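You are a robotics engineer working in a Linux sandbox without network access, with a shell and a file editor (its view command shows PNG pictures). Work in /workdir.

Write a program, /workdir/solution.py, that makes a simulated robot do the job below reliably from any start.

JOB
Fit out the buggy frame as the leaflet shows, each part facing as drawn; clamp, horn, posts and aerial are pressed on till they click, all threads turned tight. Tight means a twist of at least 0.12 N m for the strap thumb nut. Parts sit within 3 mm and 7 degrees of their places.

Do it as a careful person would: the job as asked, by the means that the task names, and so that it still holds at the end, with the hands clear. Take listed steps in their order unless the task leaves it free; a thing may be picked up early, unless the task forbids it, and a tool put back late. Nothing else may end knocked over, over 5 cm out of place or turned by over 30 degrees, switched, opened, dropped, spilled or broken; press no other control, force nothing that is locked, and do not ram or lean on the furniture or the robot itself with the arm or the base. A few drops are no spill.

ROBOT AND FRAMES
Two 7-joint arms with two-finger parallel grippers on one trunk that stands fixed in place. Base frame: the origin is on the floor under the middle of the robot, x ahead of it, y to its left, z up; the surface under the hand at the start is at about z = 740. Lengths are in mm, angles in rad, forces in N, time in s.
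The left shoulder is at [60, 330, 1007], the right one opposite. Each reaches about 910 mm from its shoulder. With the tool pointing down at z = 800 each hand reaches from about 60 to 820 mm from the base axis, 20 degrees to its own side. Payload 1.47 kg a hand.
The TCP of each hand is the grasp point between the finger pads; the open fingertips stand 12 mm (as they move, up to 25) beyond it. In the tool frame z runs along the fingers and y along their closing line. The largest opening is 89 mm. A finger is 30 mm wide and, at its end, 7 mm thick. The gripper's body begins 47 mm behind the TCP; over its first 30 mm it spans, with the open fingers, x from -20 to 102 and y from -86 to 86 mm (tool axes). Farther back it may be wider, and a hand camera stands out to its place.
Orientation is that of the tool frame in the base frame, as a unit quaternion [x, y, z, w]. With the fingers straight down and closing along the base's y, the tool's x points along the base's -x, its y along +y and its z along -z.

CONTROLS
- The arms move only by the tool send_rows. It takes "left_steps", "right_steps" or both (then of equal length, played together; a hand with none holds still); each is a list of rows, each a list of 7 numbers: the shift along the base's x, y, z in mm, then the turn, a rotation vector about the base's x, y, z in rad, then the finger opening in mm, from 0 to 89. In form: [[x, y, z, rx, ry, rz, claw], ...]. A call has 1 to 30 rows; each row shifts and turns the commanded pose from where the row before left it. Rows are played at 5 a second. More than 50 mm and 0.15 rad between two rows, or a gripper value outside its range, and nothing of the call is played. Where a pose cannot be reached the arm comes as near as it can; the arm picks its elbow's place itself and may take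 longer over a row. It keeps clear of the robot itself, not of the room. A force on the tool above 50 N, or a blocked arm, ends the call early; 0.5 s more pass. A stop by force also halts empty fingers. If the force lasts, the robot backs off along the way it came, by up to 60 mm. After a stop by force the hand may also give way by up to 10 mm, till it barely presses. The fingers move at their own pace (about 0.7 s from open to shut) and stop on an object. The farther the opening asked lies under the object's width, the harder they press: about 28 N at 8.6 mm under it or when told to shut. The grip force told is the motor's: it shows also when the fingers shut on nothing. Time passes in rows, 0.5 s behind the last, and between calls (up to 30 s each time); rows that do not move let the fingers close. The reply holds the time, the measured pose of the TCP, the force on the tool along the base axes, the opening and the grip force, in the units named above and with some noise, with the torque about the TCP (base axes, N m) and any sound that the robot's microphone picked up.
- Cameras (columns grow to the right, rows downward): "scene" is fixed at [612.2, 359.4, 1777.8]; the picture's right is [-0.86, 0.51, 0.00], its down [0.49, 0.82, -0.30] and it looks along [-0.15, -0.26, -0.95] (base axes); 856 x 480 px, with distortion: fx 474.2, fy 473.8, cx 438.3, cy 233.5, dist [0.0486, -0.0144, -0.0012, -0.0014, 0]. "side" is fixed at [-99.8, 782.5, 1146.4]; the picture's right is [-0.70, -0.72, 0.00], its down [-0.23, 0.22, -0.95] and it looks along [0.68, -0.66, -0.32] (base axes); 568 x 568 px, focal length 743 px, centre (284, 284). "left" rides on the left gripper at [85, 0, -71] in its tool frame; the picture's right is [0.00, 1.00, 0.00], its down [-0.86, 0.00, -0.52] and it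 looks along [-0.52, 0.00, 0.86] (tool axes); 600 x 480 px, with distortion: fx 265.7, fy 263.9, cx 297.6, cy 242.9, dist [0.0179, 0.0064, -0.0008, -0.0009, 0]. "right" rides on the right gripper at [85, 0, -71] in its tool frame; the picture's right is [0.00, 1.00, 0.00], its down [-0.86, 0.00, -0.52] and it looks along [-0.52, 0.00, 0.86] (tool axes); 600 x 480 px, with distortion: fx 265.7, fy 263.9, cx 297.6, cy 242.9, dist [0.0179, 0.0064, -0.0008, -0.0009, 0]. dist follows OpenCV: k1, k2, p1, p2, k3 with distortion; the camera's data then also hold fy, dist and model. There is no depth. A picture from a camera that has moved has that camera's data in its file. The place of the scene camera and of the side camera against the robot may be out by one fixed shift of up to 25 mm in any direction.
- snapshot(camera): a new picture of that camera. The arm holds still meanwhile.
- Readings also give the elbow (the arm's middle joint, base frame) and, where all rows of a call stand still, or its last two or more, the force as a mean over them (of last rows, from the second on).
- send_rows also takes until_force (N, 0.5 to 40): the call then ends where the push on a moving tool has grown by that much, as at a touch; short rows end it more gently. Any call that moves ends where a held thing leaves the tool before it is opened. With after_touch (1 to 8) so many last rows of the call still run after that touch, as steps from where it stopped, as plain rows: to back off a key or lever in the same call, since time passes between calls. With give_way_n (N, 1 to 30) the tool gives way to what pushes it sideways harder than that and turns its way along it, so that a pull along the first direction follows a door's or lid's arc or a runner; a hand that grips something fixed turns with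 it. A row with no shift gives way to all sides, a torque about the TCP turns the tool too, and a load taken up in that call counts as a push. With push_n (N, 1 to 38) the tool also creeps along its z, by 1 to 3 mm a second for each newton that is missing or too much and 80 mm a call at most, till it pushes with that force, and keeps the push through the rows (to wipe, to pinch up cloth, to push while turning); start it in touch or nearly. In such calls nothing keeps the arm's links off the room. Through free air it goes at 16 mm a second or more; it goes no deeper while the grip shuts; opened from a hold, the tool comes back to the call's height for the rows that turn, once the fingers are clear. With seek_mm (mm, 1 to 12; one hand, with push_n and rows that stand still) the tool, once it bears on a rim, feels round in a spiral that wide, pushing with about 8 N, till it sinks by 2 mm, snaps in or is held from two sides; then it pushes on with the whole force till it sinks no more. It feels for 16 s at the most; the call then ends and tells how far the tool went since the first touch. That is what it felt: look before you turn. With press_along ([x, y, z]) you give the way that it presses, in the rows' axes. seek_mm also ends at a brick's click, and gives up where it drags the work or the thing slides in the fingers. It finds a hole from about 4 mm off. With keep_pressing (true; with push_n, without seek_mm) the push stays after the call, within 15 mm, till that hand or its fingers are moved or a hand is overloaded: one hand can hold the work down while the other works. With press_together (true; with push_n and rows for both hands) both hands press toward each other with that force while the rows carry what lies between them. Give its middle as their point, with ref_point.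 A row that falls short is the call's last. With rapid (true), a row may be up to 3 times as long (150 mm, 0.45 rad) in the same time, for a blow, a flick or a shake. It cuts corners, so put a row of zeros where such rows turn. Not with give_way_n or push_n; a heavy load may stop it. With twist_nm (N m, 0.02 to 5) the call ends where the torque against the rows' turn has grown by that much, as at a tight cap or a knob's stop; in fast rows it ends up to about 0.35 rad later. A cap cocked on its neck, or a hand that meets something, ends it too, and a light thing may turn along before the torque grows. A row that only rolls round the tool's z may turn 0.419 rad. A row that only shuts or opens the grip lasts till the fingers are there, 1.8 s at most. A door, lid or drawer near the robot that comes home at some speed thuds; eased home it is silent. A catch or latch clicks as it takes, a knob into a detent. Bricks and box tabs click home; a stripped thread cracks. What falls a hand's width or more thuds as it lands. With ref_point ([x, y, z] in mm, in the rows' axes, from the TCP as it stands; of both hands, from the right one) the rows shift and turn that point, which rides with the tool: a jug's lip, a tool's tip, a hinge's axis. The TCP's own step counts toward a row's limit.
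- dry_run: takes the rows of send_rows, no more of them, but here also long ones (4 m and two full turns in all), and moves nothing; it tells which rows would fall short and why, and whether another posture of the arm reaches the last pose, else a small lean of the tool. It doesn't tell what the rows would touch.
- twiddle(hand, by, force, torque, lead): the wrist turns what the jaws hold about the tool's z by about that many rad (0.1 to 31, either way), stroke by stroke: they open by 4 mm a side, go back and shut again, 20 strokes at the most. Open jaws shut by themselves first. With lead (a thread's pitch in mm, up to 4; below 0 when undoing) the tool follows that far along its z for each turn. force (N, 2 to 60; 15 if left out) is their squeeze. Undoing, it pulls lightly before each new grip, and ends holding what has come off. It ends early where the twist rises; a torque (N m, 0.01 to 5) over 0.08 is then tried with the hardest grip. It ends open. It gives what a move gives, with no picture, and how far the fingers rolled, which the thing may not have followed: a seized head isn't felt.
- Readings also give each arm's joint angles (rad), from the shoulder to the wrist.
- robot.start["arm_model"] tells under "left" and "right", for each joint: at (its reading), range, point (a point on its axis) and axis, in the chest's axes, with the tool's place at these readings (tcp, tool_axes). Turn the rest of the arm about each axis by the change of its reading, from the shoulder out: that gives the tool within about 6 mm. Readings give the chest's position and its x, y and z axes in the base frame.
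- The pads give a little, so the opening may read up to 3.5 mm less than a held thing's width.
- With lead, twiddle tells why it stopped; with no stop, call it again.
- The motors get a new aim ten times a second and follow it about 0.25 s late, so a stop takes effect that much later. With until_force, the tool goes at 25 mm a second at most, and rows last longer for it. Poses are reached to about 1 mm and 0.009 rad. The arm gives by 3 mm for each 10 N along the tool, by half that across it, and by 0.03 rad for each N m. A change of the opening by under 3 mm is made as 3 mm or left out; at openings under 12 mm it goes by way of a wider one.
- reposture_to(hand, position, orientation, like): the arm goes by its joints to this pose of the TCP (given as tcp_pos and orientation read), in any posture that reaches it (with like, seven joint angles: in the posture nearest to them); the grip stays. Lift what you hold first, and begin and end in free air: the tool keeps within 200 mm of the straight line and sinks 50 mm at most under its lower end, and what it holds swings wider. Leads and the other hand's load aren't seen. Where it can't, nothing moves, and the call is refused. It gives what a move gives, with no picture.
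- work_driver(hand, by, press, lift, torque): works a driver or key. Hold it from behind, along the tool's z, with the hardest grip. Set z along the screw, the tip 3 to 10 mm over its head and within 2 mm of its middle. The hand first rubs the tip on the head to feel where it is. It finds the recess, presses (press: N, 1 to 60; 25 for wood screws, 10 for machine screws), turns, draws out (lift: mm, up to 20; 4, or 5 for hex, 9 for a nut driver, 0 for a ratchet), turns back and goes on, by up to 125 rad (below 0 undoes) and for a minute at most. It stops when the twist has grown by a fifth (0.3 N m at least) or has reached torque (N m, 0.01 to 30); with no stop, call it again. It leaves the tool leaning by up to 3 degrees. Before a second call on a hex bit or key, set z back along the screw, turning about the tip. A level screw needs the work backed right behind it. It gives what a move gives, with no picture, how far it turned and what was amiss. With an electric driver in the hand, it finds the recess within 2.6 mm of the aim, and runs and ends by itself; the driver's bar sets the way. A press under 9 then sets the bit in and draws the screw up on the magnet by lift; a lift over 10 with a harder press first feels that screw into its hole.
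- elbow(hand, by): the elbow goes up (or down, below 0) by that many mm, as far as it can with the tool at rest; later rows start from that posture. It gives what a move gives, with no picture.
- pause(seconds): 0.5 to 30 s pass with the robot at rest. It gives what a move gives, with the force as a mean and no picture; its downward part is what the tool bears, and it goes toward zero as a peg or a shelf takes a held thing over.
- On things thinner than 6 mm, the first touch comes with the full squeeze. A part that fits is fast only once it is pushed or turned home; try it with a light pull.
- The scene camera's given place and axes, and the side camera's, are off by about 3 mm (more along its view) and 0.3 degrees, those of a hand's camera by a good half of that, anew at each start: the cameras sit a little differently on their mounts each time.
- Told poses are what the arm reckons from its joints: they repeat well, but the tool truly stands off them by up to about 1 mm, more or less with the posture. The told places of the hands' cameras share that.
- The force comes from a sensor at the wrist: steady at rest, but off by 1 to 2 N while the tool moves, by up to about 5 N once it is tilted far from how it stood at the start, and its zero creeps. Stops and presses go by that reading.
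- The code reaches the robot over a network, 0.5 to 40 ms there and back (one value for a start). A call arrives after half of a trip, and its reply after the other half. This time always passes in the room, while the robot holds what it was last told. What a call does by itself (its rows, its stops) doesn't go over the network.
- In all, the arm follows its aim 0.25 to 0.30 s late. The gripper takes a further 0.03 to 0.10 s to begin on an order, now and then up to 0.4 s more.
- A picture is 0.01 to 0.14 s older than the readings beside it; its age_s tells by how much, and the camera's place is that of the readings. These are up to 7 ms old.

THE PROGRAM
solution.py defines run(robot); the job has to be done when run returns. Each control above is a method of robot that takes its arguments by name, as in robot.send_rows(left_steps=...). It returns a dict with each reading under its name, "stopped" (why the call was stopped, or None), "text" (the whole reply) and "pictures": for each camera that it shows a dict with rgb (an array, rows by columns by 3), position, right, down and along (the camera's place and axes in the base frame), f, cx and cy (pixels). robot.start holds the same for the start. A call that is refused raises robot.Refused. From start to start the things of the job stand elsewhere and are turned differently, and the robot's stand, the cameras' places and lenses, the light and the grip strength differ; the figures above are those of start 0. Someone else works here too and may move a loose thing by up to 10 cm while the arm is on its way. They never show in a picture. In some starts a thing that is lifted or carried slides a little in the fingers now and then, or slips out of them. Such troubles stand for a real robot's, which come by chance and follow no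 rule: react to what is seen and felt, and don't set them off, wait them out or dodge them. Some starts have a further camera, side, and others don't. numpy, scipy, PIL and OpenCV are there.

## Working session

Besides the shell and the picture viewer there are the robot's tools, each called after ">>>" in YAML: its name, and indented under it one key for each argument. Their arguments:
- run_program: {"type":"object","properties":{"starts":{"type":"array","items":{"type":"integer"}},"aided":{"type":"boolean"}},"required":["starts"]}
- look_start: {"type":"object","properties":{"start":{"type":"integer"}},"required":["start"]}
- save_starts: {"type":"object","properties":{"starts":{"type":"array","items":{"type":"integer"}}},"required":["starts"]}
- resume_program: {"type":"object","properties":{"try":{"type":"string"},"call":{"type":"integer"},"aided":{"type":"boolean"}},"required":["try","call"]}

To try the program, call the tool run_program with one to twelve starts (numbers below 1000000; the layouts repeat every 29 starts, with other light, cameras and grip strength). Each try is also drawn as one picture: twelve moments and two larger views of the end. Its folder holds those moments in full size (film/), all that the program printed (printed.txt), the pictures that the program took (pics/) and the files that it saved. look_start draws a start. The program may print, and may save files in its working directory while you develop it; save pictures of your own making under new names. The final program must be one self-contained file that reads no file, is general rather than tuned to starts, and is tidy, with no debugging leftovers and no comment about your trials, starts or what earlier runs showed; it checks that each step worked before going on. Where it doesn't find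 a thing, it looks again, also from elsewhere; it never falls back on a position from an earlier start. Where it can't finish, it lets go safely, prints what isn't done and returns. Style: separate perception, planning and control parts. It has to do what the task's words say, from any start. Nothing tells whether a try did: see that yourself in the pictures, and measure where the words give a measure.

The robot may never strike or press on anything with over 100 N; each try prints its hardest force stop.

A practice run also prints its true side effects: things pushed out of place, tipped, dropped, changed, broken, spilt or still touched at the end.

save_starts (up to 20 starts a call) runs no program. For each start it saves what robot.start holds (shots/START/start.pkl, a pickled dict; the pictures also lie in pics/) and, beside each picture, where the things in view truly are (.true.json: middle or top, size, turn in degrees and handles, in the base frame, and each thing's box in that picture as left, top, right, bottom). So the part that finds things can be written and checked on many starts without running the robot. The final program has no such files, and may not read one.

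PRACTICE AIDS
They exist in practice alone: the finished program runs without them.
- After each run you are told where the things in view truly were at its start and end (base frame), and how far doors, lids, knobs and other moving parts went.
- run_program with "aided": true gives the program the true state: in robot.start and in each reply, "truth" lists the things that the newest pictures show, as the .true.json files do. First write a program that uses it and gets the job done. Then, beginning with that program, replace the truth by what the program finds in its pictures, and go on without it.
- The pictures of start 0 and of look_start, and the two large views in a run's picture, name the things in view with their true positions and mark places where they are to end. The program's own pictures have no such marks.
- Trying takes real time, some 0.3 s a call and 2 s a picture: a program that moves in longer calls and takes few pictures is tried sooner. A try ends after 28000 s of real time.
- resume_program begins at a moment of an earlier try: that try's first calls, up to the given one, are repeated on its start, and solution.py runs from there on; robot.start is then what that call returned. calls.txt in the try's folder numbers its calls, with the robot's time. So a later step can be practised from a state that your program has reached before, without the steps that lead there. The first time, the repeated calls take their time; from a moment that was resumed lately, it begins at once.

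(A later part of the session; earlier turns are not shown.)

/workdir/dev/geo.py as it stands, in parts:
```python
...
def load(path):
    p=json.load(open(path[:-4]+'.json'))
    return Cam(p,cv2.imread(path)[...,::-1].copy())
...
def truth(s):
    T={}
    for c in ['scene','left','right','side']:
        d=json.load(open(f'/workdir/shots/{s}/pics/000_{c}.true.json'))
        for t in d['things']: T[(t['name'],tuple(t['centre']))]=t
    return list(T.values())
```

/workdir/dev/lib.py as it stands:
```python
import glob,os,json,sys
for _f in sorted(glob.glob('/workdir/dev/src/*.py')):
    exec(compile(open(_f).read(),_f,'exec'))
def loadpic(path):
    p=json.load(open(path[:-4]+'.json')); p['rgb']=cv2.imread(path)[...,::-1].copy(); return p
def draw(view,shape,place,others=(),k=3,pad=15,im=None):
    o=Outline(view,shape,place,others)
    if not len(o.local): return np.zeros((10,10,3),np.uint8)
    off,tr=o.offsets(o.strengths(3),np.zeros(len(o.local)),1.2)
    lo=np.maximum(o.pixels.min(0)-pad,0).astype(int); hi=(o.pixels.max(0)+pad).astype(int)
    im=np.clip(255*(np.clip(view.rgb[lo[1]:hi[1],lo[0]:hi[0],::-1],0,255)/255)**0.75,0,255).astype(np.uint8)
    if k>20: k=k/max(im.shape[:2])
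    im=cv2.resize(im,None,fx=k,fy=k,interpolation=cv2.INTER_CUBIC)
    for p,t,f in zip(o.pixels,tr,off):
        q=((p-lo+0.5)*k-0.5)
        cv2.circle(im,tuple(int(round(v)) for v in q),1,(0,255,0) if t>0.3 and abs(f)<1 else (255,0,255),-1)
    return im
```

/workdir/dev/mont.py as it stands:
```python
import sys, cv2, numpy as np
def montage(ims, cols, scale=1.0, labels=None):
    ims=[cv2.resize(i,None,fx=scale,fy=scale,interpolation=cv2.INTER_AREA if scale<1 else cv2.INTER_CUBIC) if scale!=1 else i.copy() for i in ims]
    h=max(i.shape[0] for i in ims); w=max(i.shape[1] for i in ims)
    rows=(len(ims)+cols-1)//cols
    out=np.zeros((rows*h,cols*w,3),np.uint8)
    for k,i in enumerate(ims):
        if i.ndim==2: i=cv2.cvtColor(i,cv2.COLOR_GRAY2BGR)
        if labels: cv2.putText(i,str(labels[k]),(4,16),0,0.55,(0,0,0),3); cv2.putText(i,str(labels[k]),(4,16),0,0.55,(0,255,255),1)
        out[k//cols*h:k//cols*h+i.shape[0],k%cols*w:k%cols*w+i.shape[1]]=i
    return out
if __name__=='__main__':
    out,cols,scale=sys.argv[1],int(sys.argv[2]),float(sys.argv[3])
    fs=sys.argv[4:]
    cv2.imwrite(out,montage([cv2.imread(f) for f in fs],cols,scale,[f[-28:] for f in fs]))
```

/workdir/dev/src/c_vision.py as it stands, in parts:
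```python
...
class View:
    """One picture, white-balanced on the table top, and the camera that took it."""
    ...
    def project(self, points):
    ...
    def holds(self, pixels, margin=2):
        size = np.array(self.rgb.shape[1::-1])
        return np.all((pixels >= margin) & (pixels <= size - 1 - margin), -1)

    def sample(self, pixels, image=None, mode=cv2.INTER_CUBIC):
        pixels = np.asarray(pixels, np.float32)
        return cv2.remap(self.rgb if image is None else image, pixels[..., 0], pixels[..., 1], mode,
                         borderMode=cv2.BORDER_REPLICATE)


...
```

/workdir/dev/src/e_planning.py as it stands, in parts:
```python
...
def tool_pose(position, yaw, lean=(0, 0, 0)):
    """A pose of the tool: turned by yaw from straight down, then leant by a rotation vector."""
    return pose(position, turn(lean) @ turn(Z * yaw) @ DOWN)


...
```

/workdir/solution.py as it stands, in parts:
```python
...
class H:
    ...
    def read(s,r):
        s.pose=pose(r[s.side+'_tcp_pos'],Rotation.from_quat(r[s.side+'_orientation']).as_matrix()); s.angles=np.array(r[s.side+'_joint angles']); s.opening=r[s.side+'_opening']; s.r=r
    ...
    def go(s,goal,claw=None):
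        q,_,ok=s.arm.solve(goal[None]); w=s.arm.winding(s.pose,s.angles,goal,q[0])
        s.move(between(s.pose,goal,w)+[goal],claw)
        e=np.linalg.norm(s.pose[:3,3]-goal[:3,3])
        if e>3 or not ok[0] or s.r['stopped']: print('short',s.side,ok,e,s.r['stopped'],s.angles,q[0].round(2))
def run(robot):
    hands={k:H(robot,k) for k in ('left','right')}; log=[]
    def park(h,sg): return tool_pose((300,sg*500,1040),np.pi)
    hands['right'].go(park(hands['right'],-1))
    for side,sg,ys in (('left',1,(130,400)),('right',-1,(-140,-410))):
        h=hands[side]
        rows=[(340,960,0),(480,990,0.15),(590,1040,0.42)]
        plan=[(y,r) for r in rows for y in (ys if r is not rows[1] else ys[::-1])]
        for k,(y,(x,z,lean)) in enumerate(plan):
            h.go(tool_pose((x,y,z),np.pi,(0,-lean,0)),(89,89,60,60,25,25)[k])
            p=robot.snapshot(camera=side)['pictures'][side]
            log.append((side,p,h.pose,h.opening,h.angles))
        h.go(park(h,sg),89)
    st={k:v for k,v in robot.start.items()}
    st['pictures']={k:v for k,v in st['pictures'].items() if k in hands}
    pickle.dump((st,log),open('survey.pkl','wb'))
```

View /workdir/out/m1.png

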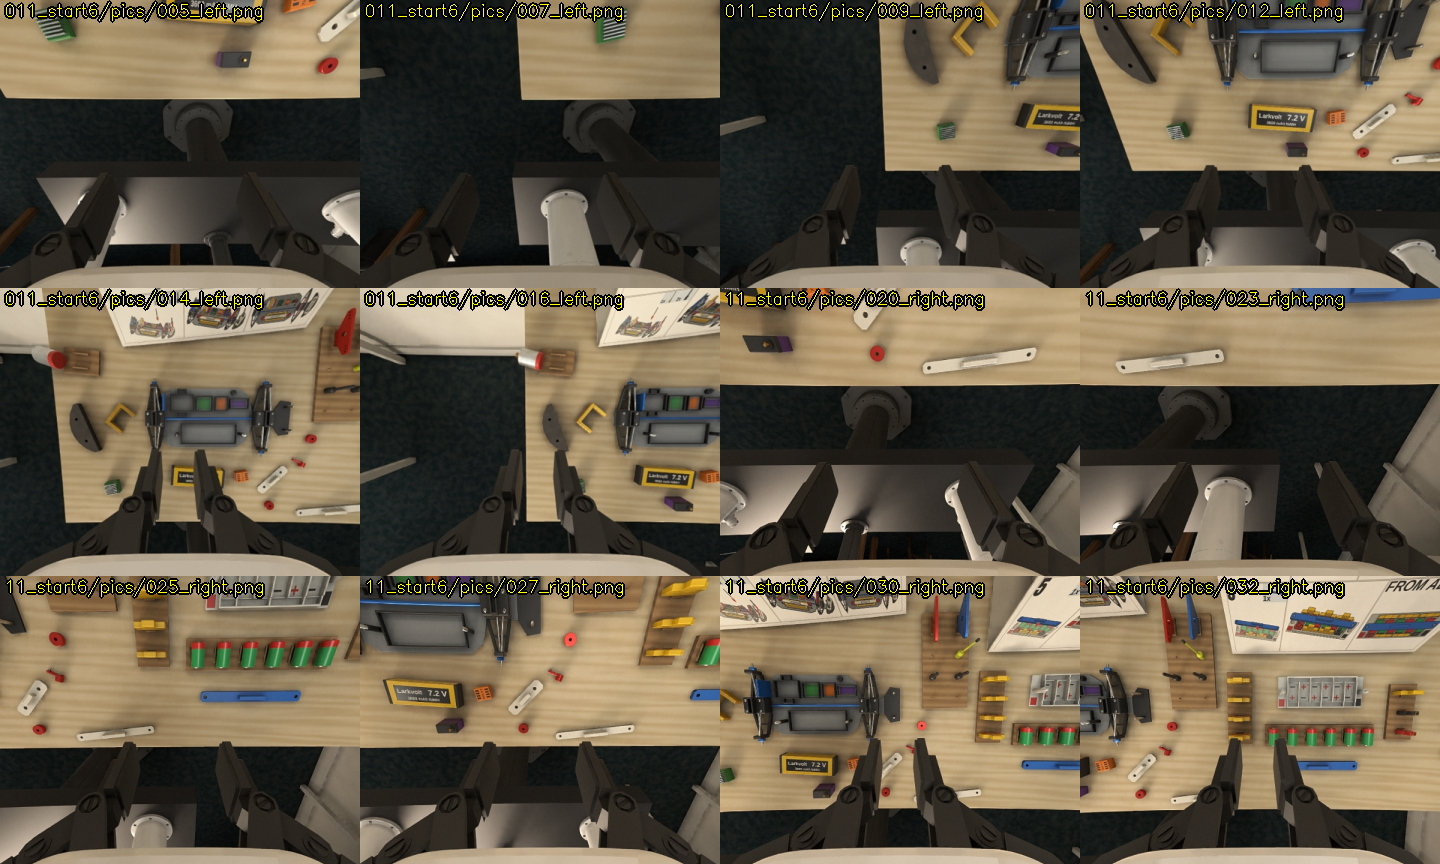

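```bash
cd /workdir; cat > dev/t1.py <<'EOF'
from geo import *
print(truth(3)[0])
for s in range(29):
    T=truth(s); out=[]
    for t in T:
        c=np.array(t['centre']); n=t['name'].split()[-1]; d=min(np.hypot(c[0]-60,c[1]-330),np.hypot(c[0]-60,c[1]+330))
        tl=t.get('tilt_deg',t.get('tilt',0))
        if d>720: out.append(f"{n}:{d:.0f}")
        if tl>3 and not(n in('clamp','horn') and abs(tl-90)<3) or (n in('clamp','horn') and c[2]>749): out.append(f"{n} tilt{tl} z{c[2]}")
    print(s,len(T),' '.join(out))
EOF
python3 dev/t1.py; python3 - <<'EOF'
s=open('/workdir/solution.py').read()
a=s.index("    for side,sg,ys"); b=s.index("            p=robot.snap")
s=s[:a]+'''    for side,sg in (('left',1),('right',-1)):
        h=hands[side]
        for x,y,z,yaw,lean,claw in ((380,130,980,0,0,89),(380,390,980,0.6,0,30),(540,300,1000,1.57,0,89),(540,50,1000,1.57,0,60),(590,130,1040,3.14,0.42,15),(590,400,1040,3.14,0.42,89)):
            h.go(tool_pose((x,sg*y,z),sg*yaw,(0,-lean,0)),claw)
'''+s[b:]
s=s.replace("    hands['right'].go(park(hands['right'],-1))","    hands['right'].go(tool_pose((330,-480,1040),0))").replace("h.go(park(h,sg),89)","h.go(park(h,sg),89) if sg>0 else 0")
open('/workdir/solution.py','w').write(s)
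EOF
```

```text
{'name': 'buggy motor', 'centre': [452.0, 378.0, 758.0], 'size': [63.0, 36.0, 36.0], 'yaw': 171.0, 'tilt': 0, 'foot_top_z': [740.0, 776.0], 'box': [201, 384, 253, 426]}
0 16 nut:727
1 16 motor:774 nut:727
2 16 motor:799
3 16 nut:723 nut tilt21 z748.0
4 16 motor tilt11 z763.0 nut:723
5 16 
6 16 motor tilt14 z760.0 stay:755 stay:751
7 16 horn:816
8 16 receiver:796
9 16 
10 16 motor tilt125 z758.0 horn:758
11 16 motor tilt10 z761.0 clamp:726
12 16 
13 16 
14 16 
15 16 
16 16 clamp:741
17 16 motor:767
18 16 motor:778 nut:732
19 16 
20 16 controller:761
21 16 nut:754
22 16 nut tilt49 z750.0 horn tilt90 z755.0
23 16 controller:734 horn:727
24 16 motor:777 nut:827
25 16 
26 16 motor tilt9 z762.0
27 16 
28 16 horn tilt90 z752.0
```

>>> run_program:
  starts: [0,3,4,6,7,22,24,28]
  aided: true

```text
start 0: the program ran to its end; ended at 51 s after 28 calls; force stops 0; side effects: none; picture: runs/012_start0/film.png
truly, at the start (base frame, mm): buggy motor middle [557.0, 420.0, 758.0], turned 94.0 degrees; speed controller middle [462.0, 416.0, 751.0], turned 44.0 degrees; receiver middle [356.0, 371.0, 749.0], turned -46.0 degrees; steering servo middle [397.0, -137.0, 762.0], turned -110.0 degrees; drive pack middle [393.0, 224.0, 751.0], turned 168.0 degrees; pack strap middle [453.0, 13.0, 749.0], turned -92.0 degrees; front buffer middle [470.0, 301.0, 749.0], turned -86.0 degrees; buffer brace middle [355.0, 111.0, 748.0], turned 163.0 degrees; short red damper stay middle [636.0, -145.0, 767.0], turned -87.0 degrees; tall blue damper stay middle [639.0, -201.0, 774.0], turned -87.0 degrees; motor clamp middle [740.0, 376.0, 748.0], turned 102.0 degrees; strap thumb nut middle [361.0, 15.0, 746.0], turned 72.0 degrees; body post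 middle [524.0, -149.0, 778.0], turned -87.0 degrees; strap thumb nut middle [771.0, -178.0, 746.0], turned -18.0 degrees; body post middle [527.0, -209.0, 778.0], turned -87.0 degrees; servo horn middle [397.0, -30.0, 746.0], turned 104.0 degrees
truly, at the end (base frame, mm): buggy motor middle [557.0, 420.0, 758.0], turned 94.0 degrees; speed controller middle [462.0, 416.0, 751.0], turned 44.0 degrees; receiver middle [356.0, 371.0, 749.0], turned -46.0 degrees; steering servo middle [397.0, -137.0, 762.0], turned -110.0 degrees; drive pack middle [393.0, 224.0, 751.0], turned 168.0 degrees; pack strap middle [453.0, 13.0, 749.0], turned -92.0 degrees; front buffer middle [470.0, 301.0, 749.0], turned -86.0 degrees; buffer brace middle [355.0, 111.0, 748.0], turned 163.0 degrees; short red damper stay middle [636.0, -145.0, 767.0], turned -87.0 degrees; tall blue damper stay middle [639.0, -201.0, 774.0], turned -87.0 degrees; motor clamp middle [740.0, 376.0, 748.0], turned 102.0 degrees; strap thumb nut middle [361.0, 15.0, 746.0], turned 72.0 degrees; body post middle [524.0, -149.0, 778.0], turned -87.0 degrees; strap thumb nut middle [771.0, -178.0, 746.0], turned -18.0 degrees; body post middle [527.0, -209.0, 778.0], turned -87.0 degrees; servo horn middle [397.0, -30.0, 746.0], turned 104.0 degrees

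start 3: the program ran to its end; ended at 49 s after 28 calls; force stops 0; side effects: none; picture: runs/012_start3/film.png
truly, at the start (base frame, mm): buggy motor middle [452.0, 378.0, 758.0], turned 171.0 degrees; speed controller middle [514.0, 315.0, 751.0], turned 4.0 degrees; receiver middle [293.0, 73.0, 749.0], turned -170.0 degrees; steering servo middle [290.0, -114.0, 762.0], turned -6.0 degrees; drive pack middle [335.0, 238.0, 751.0], turned -168.0 degrees; pack strap middle [362.0, -3.0, 749.0], turned -95.0 degrees; front buffer middle [732.0, 380.0, 749.0], turned 60.0 degrees; buffer brace middle [298.0, -18.0, 748.0], turned -20.0 degrees; short red damper stay middle [592.0, -152.0, 767.0], turned -86.0 degrees; tall blue damper stay middle [596.0, -208.0, 774.0], turned -86.0 degrees; motor clamp middle [314.0, 385.0, 748.0], turned 51.0 degrees; strap thumb nut middle [771.0, -198.0, 746.0], turned -63.0 degrees; body post middle [481.0, -158.0, 778.0], turned -86.0 degrees; strap thumb nut middle [399.0, -178.0, 748.0], turned 150.0 degrees; body post middle [485.0, -217.0, 778.0], turned -86.0 degrees; servo horn middle [683.0, -209.0, 746.0], turned -69.0 degrees
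truly, at the end (base frame, mm): buggy motor middle [452.0, 378.0, 758.0], turned 171.0 degrees; speed controller middle [514.0, 315.0, 751.0], turned 4.0 degrees; receiver middle [293.0, 73.0, 749.0], turned -170.0 degrees; steering servo middle [290.0, -114.0, 762.0], turned -6.0 degrees; drive pack middle [335.0, 238.0, 751.0], turned -168.0 degrees; pack strap middle [362.0, -3.0, 749.0], turned -95.0 degrees; front buffer middle [732.0, 380.0, 749.0], turned 60.0 degrees; buffer brace middle [298.0, -18.0, 748.0], turned -20.0 degrees; short red damper stay middle [592.0, -152.0, 767.0], turned -86.0 degrees; tall blue damper stay middle [596.0, -208.0, 774.0], turned -86.0 degrees; motor clamp middle [314.0, 385.0, 748.0], turned 51.0 degrees; strap thumb nut middle [771.0, -198.0, 746.0], turned -63.0 degrees; body post middle [481.0, -158.0, 778.0], turned -86.0 degrees; strap thumb nut middle [399.0, -178.0, 748.0], turned 150.0 degrees; body post middle [485.0, -217.0, 778.0], turned -86.0 degrees; servo horn middle [683.0, -209.0, 746.0], turned -69.0 degrees

start 4: the program ran to its end; ended at 50 s after 28 calls; force stops 0; side effects: none; picture: runs/012_start4/film.png
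truly, at the start (base frame, mm): buggy motor middle [484.0, 304.0, 763.0], turned 162.0 degrees; speed controller middle [350.0, 114.0, 751.0], turned 75.0 degrees; receiver middle [372.0, -35.0, 749.0], turned 77.0 degrees; steering servo middle [343.0, -89.0, 762.0], turned 110.0 degrees; drive pack middle [440.0, 90.0, 751.0], turned -86.0 degrees; pack strap middle [438.0, -97.0, 749.0], turned -90.0 degrees; front buffer middle [475.0, 205.0, 749.0], turned -95.0 degrees; buffer brace middle [359.0, -215.0, 748.0], turned -28.0 degrees; short red damper stay middle [630.0, -242.0, 767.0], turned -89.0 degrees; tall blue damper stay middle [631.0, -298.0, 774.0], turned -89.0 degrees; motor clamp middle [358.0, 213.0, 748.0], turned -12.0 degrees; strap thumb nut middle [783.0, -350.0, 746.0], turned -179.0 degrees; body post middle [518.0, -241.0, 778.0], turned -89.0 degrees; strap thumb nut middle [380.0, -312.0, 746.0], turned 126.0 degrees; body post middle [519.0, -301.0, 778.0], turned -89.0 degrees; servo horn middle [753.0, -248.0, 746.0], turned 83.0 degrees
truly, at the end (base frame, mm): buggy motor middle [484.0, 304.0, 763.0], turned 162.0 degrees; speed controller middle [350.0, 114.0, 751.0], turned 75.0 degrees; receiver middle [372.0, -35.0, 749.0], turned 77.0 degrees; steering servo middle [343.0, -89.0, 762.0], turned 110.0 degrees; drive pack middle [440.0, 90.0, 751.0], turned -86.0 degrees; pack strap middle [438.0, -97.0, 749.0], turned -90.0 degrees; front buffer middle [475.0, 205.0, 749.0], turned -95.0 degrees; buffer brace middle [359.0, -215.0, 748.0], turned -28.0 degrees; short red damper stay middle [630.0, -242.0, 767.0], turned -89.0 degrees; tall blue damper stay middle [631.0, -298.0, 774.0], turned -89.0 degrees; motor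 clamp middle [358.0, 213.0, 748.0], turned -12.0 degrees; strap thumb nut middle [783.0, -350.0, 746.0], turned -179.0 degrees; body post middle [518.0, -241.0, 778.0], turned -89.0 degrees; strap thumb nut middle [380.0, -312.0, 746.0], turned 126.0 degrees; body post middle [519.0, -301.0, 778.0], turned -89.0 degrees; servo horn middle [753.0, -248.0, 746.0], turned 83.0 degrees

start 6: the program ran to its end; ended at 42 s after 27 calls; force stops 0; side effects: none; picture: runs/012_start6/film.png
truly, at the start (base frame, mm): buggy motor middle [766.0, 420.0, 760.0], turned -108.0 degrees; speed controller middle [453.0, 297.0, 751.0], turned 101.0 degrees; receiver middle [483.0, -31.0, 749.0], turned -170.0 degrees; steering servo middle [414.0, 46.0, 762.0], turned -90.0 degrees; drive pack middle [482.0, 82.0, 751.0], turned -94.0 degrees; pack strap middle [390.0, -269.0, 749.0], turned 97.0 degrees; front buffer middle [601.0, 364.0, 749.0], turned 111.0 degrees; buffer brace middle [471.0, -113.0, 748.0], turned -135.0 degrees; short red damper stay middle [807.0, -220.0, 767.0], turned -89.0 degrees; tall blue damper stay middle [809.0, -276.0, 774.0], turned -89.0 degrees; motor clamp middle [631.0, 270.0, 748.0], turned 51.0 degrees; strap thumb nut middle [579.0, -198.0, 746.0], turned -25.0 degrees; body post middle [695.0, -221.0, 778.0], turned -89.0 degrees; strap thumb nut middle [402.0, -107.0, 746.0], turned 90.0 degrees; body post middle [697.0, -281.0, 778.0], turned -89.0 degrees; servo horn middle [518.0, -174.0, 746.0], turned 68.0 degrees
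truly, at the end (base frame, mm): buggy motor middle [766.0, 420.0, 760.0], turned -108.0 degrees; speed controller middle [453.0, 297.0, 751.0], turned 101.0 degrees; receiver middle [483.0, -31.0, 749.0], turned -170.0 degrees; steering servo middle [414.0, 46.0, 762.0], turned -90.0 degrees; drive pack middle [482.0, 82.0, 751.0], turned -94.0 degrees; pack strap middle [390.0, -269.0, 749.0], turned 97.0 degrees; front buffer middle [601.0, 364.0, 749.0], turned 111.0 degrees; buffer brace middle [471.0, -113.0, 748.0], turned -135.0 degrees; short red damper stay middle [807.0, -220.0, 767.0], turned -89.0 degrees; tall blue damper stay middle [809.0, -276.0, 774.0], turned -89.0 degrees; motor clamp middle [631.0, 270.0, 748.0], turned 51.0 degrees; strap thumb nut middle [579.0, -198.0, 746.0], turned -25.0 degrees; body post middle [695.0, -221.0, 778.0], turned -89.0 degrees; strap thumb nut middle [402.0, -107.0, 746.0], turned 90.0 degrees; body post middle [697.0, -281.0, 778.0], turned -89.0 degrees; servo horn middle [518.0, -174.0, 746.0], turned 68.0 degrees

start 7: the program ran to its end; ended at 41 s after 27 calls; force stops 0; side effects: none; picture: runs/012_start7/film.png
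truly, at the start (base frame, mm): buggy motor middle [475.0, 410.0, 758.0], turned 92.0 degrees; speed controller middle [559.0, 428.0, 751.0], turned -11.0 degrees; receiver middle [500.0, 321.0, 749.0], turned -175.0 degrees; steering servo middle [522.0, -220.0, 762.0], turned 103.0 degrees; drive pack middle [512.0, 190.0, 751.0], turned -90.0 degrees; pack strap middle [535.0, -9.0, 749.0], turned -86.0 degrees; front buffer middle [622.0, 314.0, 749.0], turned -91.0 degrees; buffer brace middle [451.0, -3.0, 748.0], turned 22.0 degrees; short red damper stay middle [750.0, -153.0, 767.0], turned -90.0 degrees; tall blue damper stay middle [750.0, -209.0, 774.0], turned -90.0 degrees; motor clamp middle [439.0, 239.0, 748.0], turned 52.0 degrees; strap thumb nut middle [442.0, -98.0, 746.0], turned 112.0 degrees; body post middle [638.0, -151.0, 778.0], turned -90.0 degrees; strap thumb nut middle [487.0, -134.0, 746.0], turned 78.0 degrees; body post middle [638.0, -211.0, 778.0], turned -90.0 degrees; servo horn middle [874.0, -267.0, 746.0], turned -30.0 degrees
truly, at the end (base frame, mm): buggy motor middle [475.0, 410.0, 758.0], turned 92.0 degrees; speed controller middle [559.0, 428.0, 751.0], turned -11.0 degrees; receiver middle [500.0, 321.0, 749.0], turned -175.0 degrees; steering servo middle [522.0, -220.0, 762.0], turned 103.0 degrees; drive pack middle [512.0, 190.0, 751.0], turned -90.0 degrees; pack strap middle [535.0, -9.0, 749.0], turned -86.0 degrees; front buffer middle [622.0, 314.0, 749.0], turned -91.0 degrees; buffer brace middle [451.0, -3.0, 748.0], turned 22.0 degrees; short red damper stay middle [750.0, -153.0, 767.0], turned -90.0 degrees; tall blue damper stay middle [750.0, -209.0, 774.0], turned -90.0 degrees; motor clamp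 middle [439.0, 239.0, 748.0], turned 52.0 degrees; strap thumb nut middle [442.0, -98.0, 746.0], turned 112.0 degrees; body post middle [638.0, -151.0, 778.0], turned -90.0 degrees; strap thumb nut middle [487.0, -134.0, 746.0], turned 78.0 degrees; body post middle [638.0, -211.0, 778.0], turned -90.0 degrees; servo horn middle [874.0, -267.0, 746.0], turned -30.0 degrees

start 22: the program ran to its end; ended at 42 s after 27 calls; force stops 0; side effects: none; picture: runs/012_start22/film.png
truly, at the start (base frame, mm): buggy motor middle [637.0, 203.0, 758.0], turned 85.0 degrees; speed controller middle [420.0, 162.0, 751.0], turned 9.0 degrees; receiver middle [249.0, -156.0, 749.0], turned 53.0 degrees; steering servo middle [280.0, -386.0, 762.0], turned 78.0 degrees; drive pack middle [318.0, -1.0, 751.0], turned -104.0 degrees; pack strap middle [331.0, -199.0, 749.0], turned -90.0 degrees; front buffer middle [544.0, 105.0, 749.0], turned -97.0 degrees; buffer brace middle [267.0, -245.0, 748.0], turned 147.0 degrees; short red damper stay middle [563.0, -373.0, 767.0], turned -90.0 degrees; tall blue damper stay middle [563.0, -429.0, 774.0], turned -90.0 degrees; motor clamp middle [347.0, 205.0, 748.0], turned -72.0 degrees; strap thumb nut middle [329.0, -468.0, 746.0], turned -25.0 degrees; body post middle [451.0, -372.0, 778.0], turned -90.0 degrees; strap thumb nut middle [485.0, -343.0, 750.0], turned 18.0 degrees; body post middle [451.0, -432.0, 778.0], turned -90.0 degrees; servo horn middle [409.0, -369.0, 755.0], turned 5.0 degrees
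truly, at the end (base frame, mm): buggy motor middle [637.0, 203.0, 758.0], turned 85.0 degrees; speed controller middle [420.0, 162.0, 751.0], turned 9.0 degrees; receiver middle [249.0, -156.0, 749.0], turned 53.0 degrees; steering servo middle [280.0, -386.0, 762.0], turned 78.0 degrees; drive pack middle [318.0, -1.0, 751.0], turned -104.0 degrees; pack strap middle [331.0, -199.0, 749.0], turned -90.0 degrees; front buffer middle [544.0, 105.0, 749.0], turned -97.0 degrees; buffer brace middle [267.0, -245.0, 748.0], turned 147.0 degrees; short red damper stay middle [563.0, -373.0, 767.0], turned -90.0 degrees; tall blue damper stay middle [563.0, -429.0, 774.0], turned -90.0 degrees; motor clamp middle [347.0, 205.0, 748.0], turned -72.0 degrees; strap thumb nut middle [329.0, -468.0, 746.0], turned -25.0 degrees; body post middle [451.0, -372.0, 778.0], turned -90.0 degrees; strap thumb nut middle [485.0, -343.0, 750.0], turned 18.0 degrees; body post middle [451.0, -432.0, 778.0], turned -90.0 degrees; servo horn middle [409.0, -369.0, 755.0], turned 5.0 degrees

start 24: the program ran to its end; ended at 49 s after 28 calls; force stops 0; side effects: none; picture: runs/012_start24/film.png
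truly, at the start (base frame, mm): buggy motor middle [837.0, 334.0, 758.0], turned -134.0 degrees; speed controller middle [637.0, 335.0, 751.0], turned 48.0 degrees; receiver middle [537.0, 298.0, 749.0], turned 125.0 degrees; steering servo middle [461.0, -314.0, 762.0], turned 108.0 degrees; drive pack middle [497.0, 110.0, 751.0], turned -106.0 degrees; pack strap middle [558.0, -80.0, 749.0], turned -91.0 degrees; front buffer middle [628.0, 204.0, 749.0], turned -89.0 degrees; buffer brace middle [487.0, -99.0, 748.0], turned 126.0 degrees; short red damper stay middle [748.0, -243.0, 767.0], turned -76.0 degrees; tall blue damper stay middle [762.0, -297.0, 774.0], turned -76.0 degrees; motor clamp middle [454.0, 320.0, 748.0], turned -79.0 degrees; strap thumb nut middle [479.0, -171.0, 746.0], turned 150.0 degrees; body post middle [639.0, -268.0, 778.0], turned -76.0 degrees; strap thumb nut middle [880.0, -225.0, 746.0], turned -177.0 degrees; body post middle [654.0, -326.0, 778.0], turned -76.0 degrees; servo horn middle [529.0, -265.0, 746.0], turned -44.0 degrees
truly, at the end (base frame, mm): buggy motor middle [837.0, 334.0, 758.0], turned -134.0 degrees; speed controller middle [637.0, 335.0, 751.0], turned 48.0 degrees; receiver middle [537.0, 298.0, 749.0], turned 125.0 degrees; steering servo middle [461.0, -314.0, 762.0], turned 108.0 degrees; drive pack middle [497.0, 110.0, 751.0], turned -106.0 degrees; pack strap middle [558.0, -80.0, 749.0], turned -91.0 degrees; front buffer middle [628.0, 204.0, 749.0], turned -89.0 degrees; buffer brace middle [487.0, -99.0, 748.0], turned 126.0 degrees; short red damper stay middle [748.0, -243.0, 767.0], turned -76.0 degrees; tall blue damper stay middle [762.0, -297.0, 774.0], turned -76.0 degrees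; motor clamp middle [454.0, 320.0, 748.0], turned -79.0 degrees; strap thumb nut middle [479.0, -171.0, 746.0], turned 150.0 degrees; body post middle [639.0, -268.0, 778.0], turned -76.0 degrees; strap thumb nut middle [880.0, -225.0, 746.0], turned -177.0 degrees; body post middle [654.0, -326.0, 778.0], turned -76.0 degrees; servo horn middle [529.0, -265.0, 746.0], turned -44.0 degrees
short right [ True] 3.379349049743121 None [-0.564 -0.579  0.038  2.361  0.023  1.36   2.608] [-0.51 -0.59  0.    2.36  0.    1.37  2.63]

start 28: the program ran to its end; ended at 50 s after 28 calls; force stops 0; side effects: none; picture: runs/012_start28/film.png
truly, at the start (base frame, mm): buggy motor middle [718.0, 223.0, 758.0], turned 142.0 degrees; speed controller middle [642.0, 259.0, 751.0], turned -111.0 degrees; receiver middle [351.0, 238.0, 749.0], turned -50.0 degrees; steering servo middle [230.0, -244.0, 762.0], turned 145.0 degrees; drive pack middle [278.0, 191.0, 751.0], turned -91.0 degrees; pack strap middle [344.0, -106.0, 749.0], turned -88.0 degrees; front buffer middle [452.0, 215.0, 749.0], turned -90.0 degrees; buffer brace middle [260.0, -108.0, 748.0], turned -130.0 degrees; short red damper stay middle [550.0, -253.0, 767.0], turned -90.0 degrees; tall blue damper stay middle [550.0, -309.0, 774.0], turned -90.0 degrees; motor clamp middle [300.0, 40.0, 748.0], turned 90.0 degrees; strap thumb nut middle [294.0, -187.0, 746.0], turned -3.0 degrees; body post middle [438.0, -251.0, 778.0], turned -90.0 degrees; strap thumb nut middle [352.0, -357.0, 746.0], turned -23.0 degrees; body post middle [438.0, -311.0, 778.0], turned -90.0 degrees; servo horn middle [372.0, -230.0, 752.0], turned 113.0 degrees
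truly, at the end (base frame, mm): buggy motor middle [718.0, 223.0, 758.0], turned 142.0 degrees; speed controller middle [642.0, 259.0, 751.0], turned -111.0 degrees; receiver middle [351.0, 238.0, 749.0], turned -50.0 degrees; steering servo middle [230.0, -244.0, 762.0], turned 145.0 degrees; drive pack middle [278.0, 191.0, 751.0], turned -91.0 degrees; pack strap middle [344.0, -106.0, 749.0], turned -88.0 degrees; front buffer middle [452.0, 215.0, 749.0], turned -90.0 degrees; buffer brace middle [260.0, -108.0, 748.0], turned -130.0 degrees; short red damper stay middle [550.0, -253.0, 767.0], turned -90.0 degrees; tall blue damper stay middle [550.0, -309.0, 774.0], turned -90.0 degrees; motor clamp middle [300.0, 40.0, 748.0], turned 90.0 degrees; strap thumb nut middle [294.0, -187.0, 746.0], turned -3.0 degrees; body post middle [438.0, -251.0, 778.0], turned -90.0 degrees; strap thumb nut middle [352.0, -357.0, 746.0], turned -23.0 degrees; body post middle [438.0, -311.0, 778.0], turned -90.0 degrees; servo horn middle [372.0, -230.0, 752.0], turned 113.0 degrees
```

```bash
cd /workdir
cat > dev/t1.py <<'EOF'
from lib import *
import pickle
from mont import montage
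ims=[]
for s in (0,3,4,6,7,22,24,28):
    st,log=pickle.load(open(f'runs/012_start{s}/survey.pkl','rb'))
    cols=[]; stack=[]
    g=np.mgrid[0:400,0:560]; P=np.dstack([980-2*g[0],520-2*g[1],740+0*g[0]]).astype(float)
    for side,p,T,o,q in log:
        v=View(p); im=v.rgb[:280].reshape(-1,3)[::7]
        m=(im[:,0]>im[:,2]*1.15)&(im[:,1]>im[:,0]*0.75)&(im[:,2]>im[:,0]*0.5)&(im[:,0]>80)
        c=np.median(im[m],0); cols.append(f"{c[1]:.0f}/{c[0]/c[1]:.2f}/{c[2]/c[1]:.2f}")
        px=v.project(P); ok=v.holds(px)&(px[...,1]<265); a=v.sample(px)*COLOURS[0]/c; a[~ok]=np.nan; stack.append(a)
    print(s,' '.join(cols))
    import warnings; warnings.simplefilter('ignore')
    ims.append(np.nan_to_num(np.nanmedian(stack,0)).clip(0,255).astype(np.uint8)[...,::-1])
cv2.imwrite('out/m1.png',montage([ims[i] for i in (1,2,4,5,6,7)],3,0.9,[3,4,7,22,24,28]))
EOF
python3 dev/t1.py
```

```text
0 166/1.08/0.80 181/1.08/0.78 160/1.08/0.77 193/1.07/0.80 154/1.09/0.77 152/1.09/0.78 174/1.16/0.76 207/1.16/0.76 197/1.16/0.76 194/1.16/0.76 187/1.14/0.78 195/1.14/0.78
3 169/1.16/0.81 182/1.13/0.81 160/1.13/0.81 193/1.12/0.82 164/1.13/0.81 168/1.12/0.81 149/1.09/0.83 172/1.08/0.84 148/1.09/0.83 166/1.08/0.84 161/1.09/0.84 184/1.09/0.84
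4 129/1.03/0.81 118/1.04/0.79 127/1.04/0.79 137/1.02/0.80 127/1.03/0.80 123/1.03/0.79 134/1.19/0.75 132/1.19/0.76 137/1.20/0.75 140/1.19/0.76 137/1.19/0.76 142/1.18/0.77
6 136/1.15/0.74 132/1.15/0.73 131/1.16/0.73 139/1.14/0.75 138/1.15/0.75 139/1.14/0.76 154/1.18/0.73 153/1.16/0.74 136/1.18/0.73 145/1.17/0.72 140/1.16/0.74 146/1.16/0.75
7 153/1.14/0.80 139/1.14/0.78 129/1.15/0.78 157/1.13/0.81 133/1.14/0.79 147/1.14/0.79 173/1.08/0.82 181/1.08/0.82 153/1.08/0.81 149/1.08/0.81 150/1.08/0.81 171/1.08/0.82
22 142/1.15/0.77 142/1.15/0.77 136/1.15/0.77 130/1.15/0.78 138/1.14/0.78 127/1.14/0.80 138/1.12/0.77 137/1.11/0.78 125/1.11/0.77 119/1.11/0.76 124/1.11/0.77 124/1.11/0.77
24 164/1.12/0.73 143/1.14/0.70 145/1.13/0.71 137/1.13/0.73 133/1.13/0.72 145/1.12/0.73 147/1.12/0.78 160/1.12/0.78 138/1.13/0.78 122/1.14/0.78 122/1.14/0.78 137/1.13/0.79
28 142/1.11/0.77 146/1.12/0.77 146/1.12/0.77 150/1.11/0.77 153/1.12/0.76 126/1.12/0.79 111/1.15/0.77 132/1.15/0.77 121/1.15/0.77 135/1.15/0.78 124/1.14/0.79 131/1.14/0.79
```

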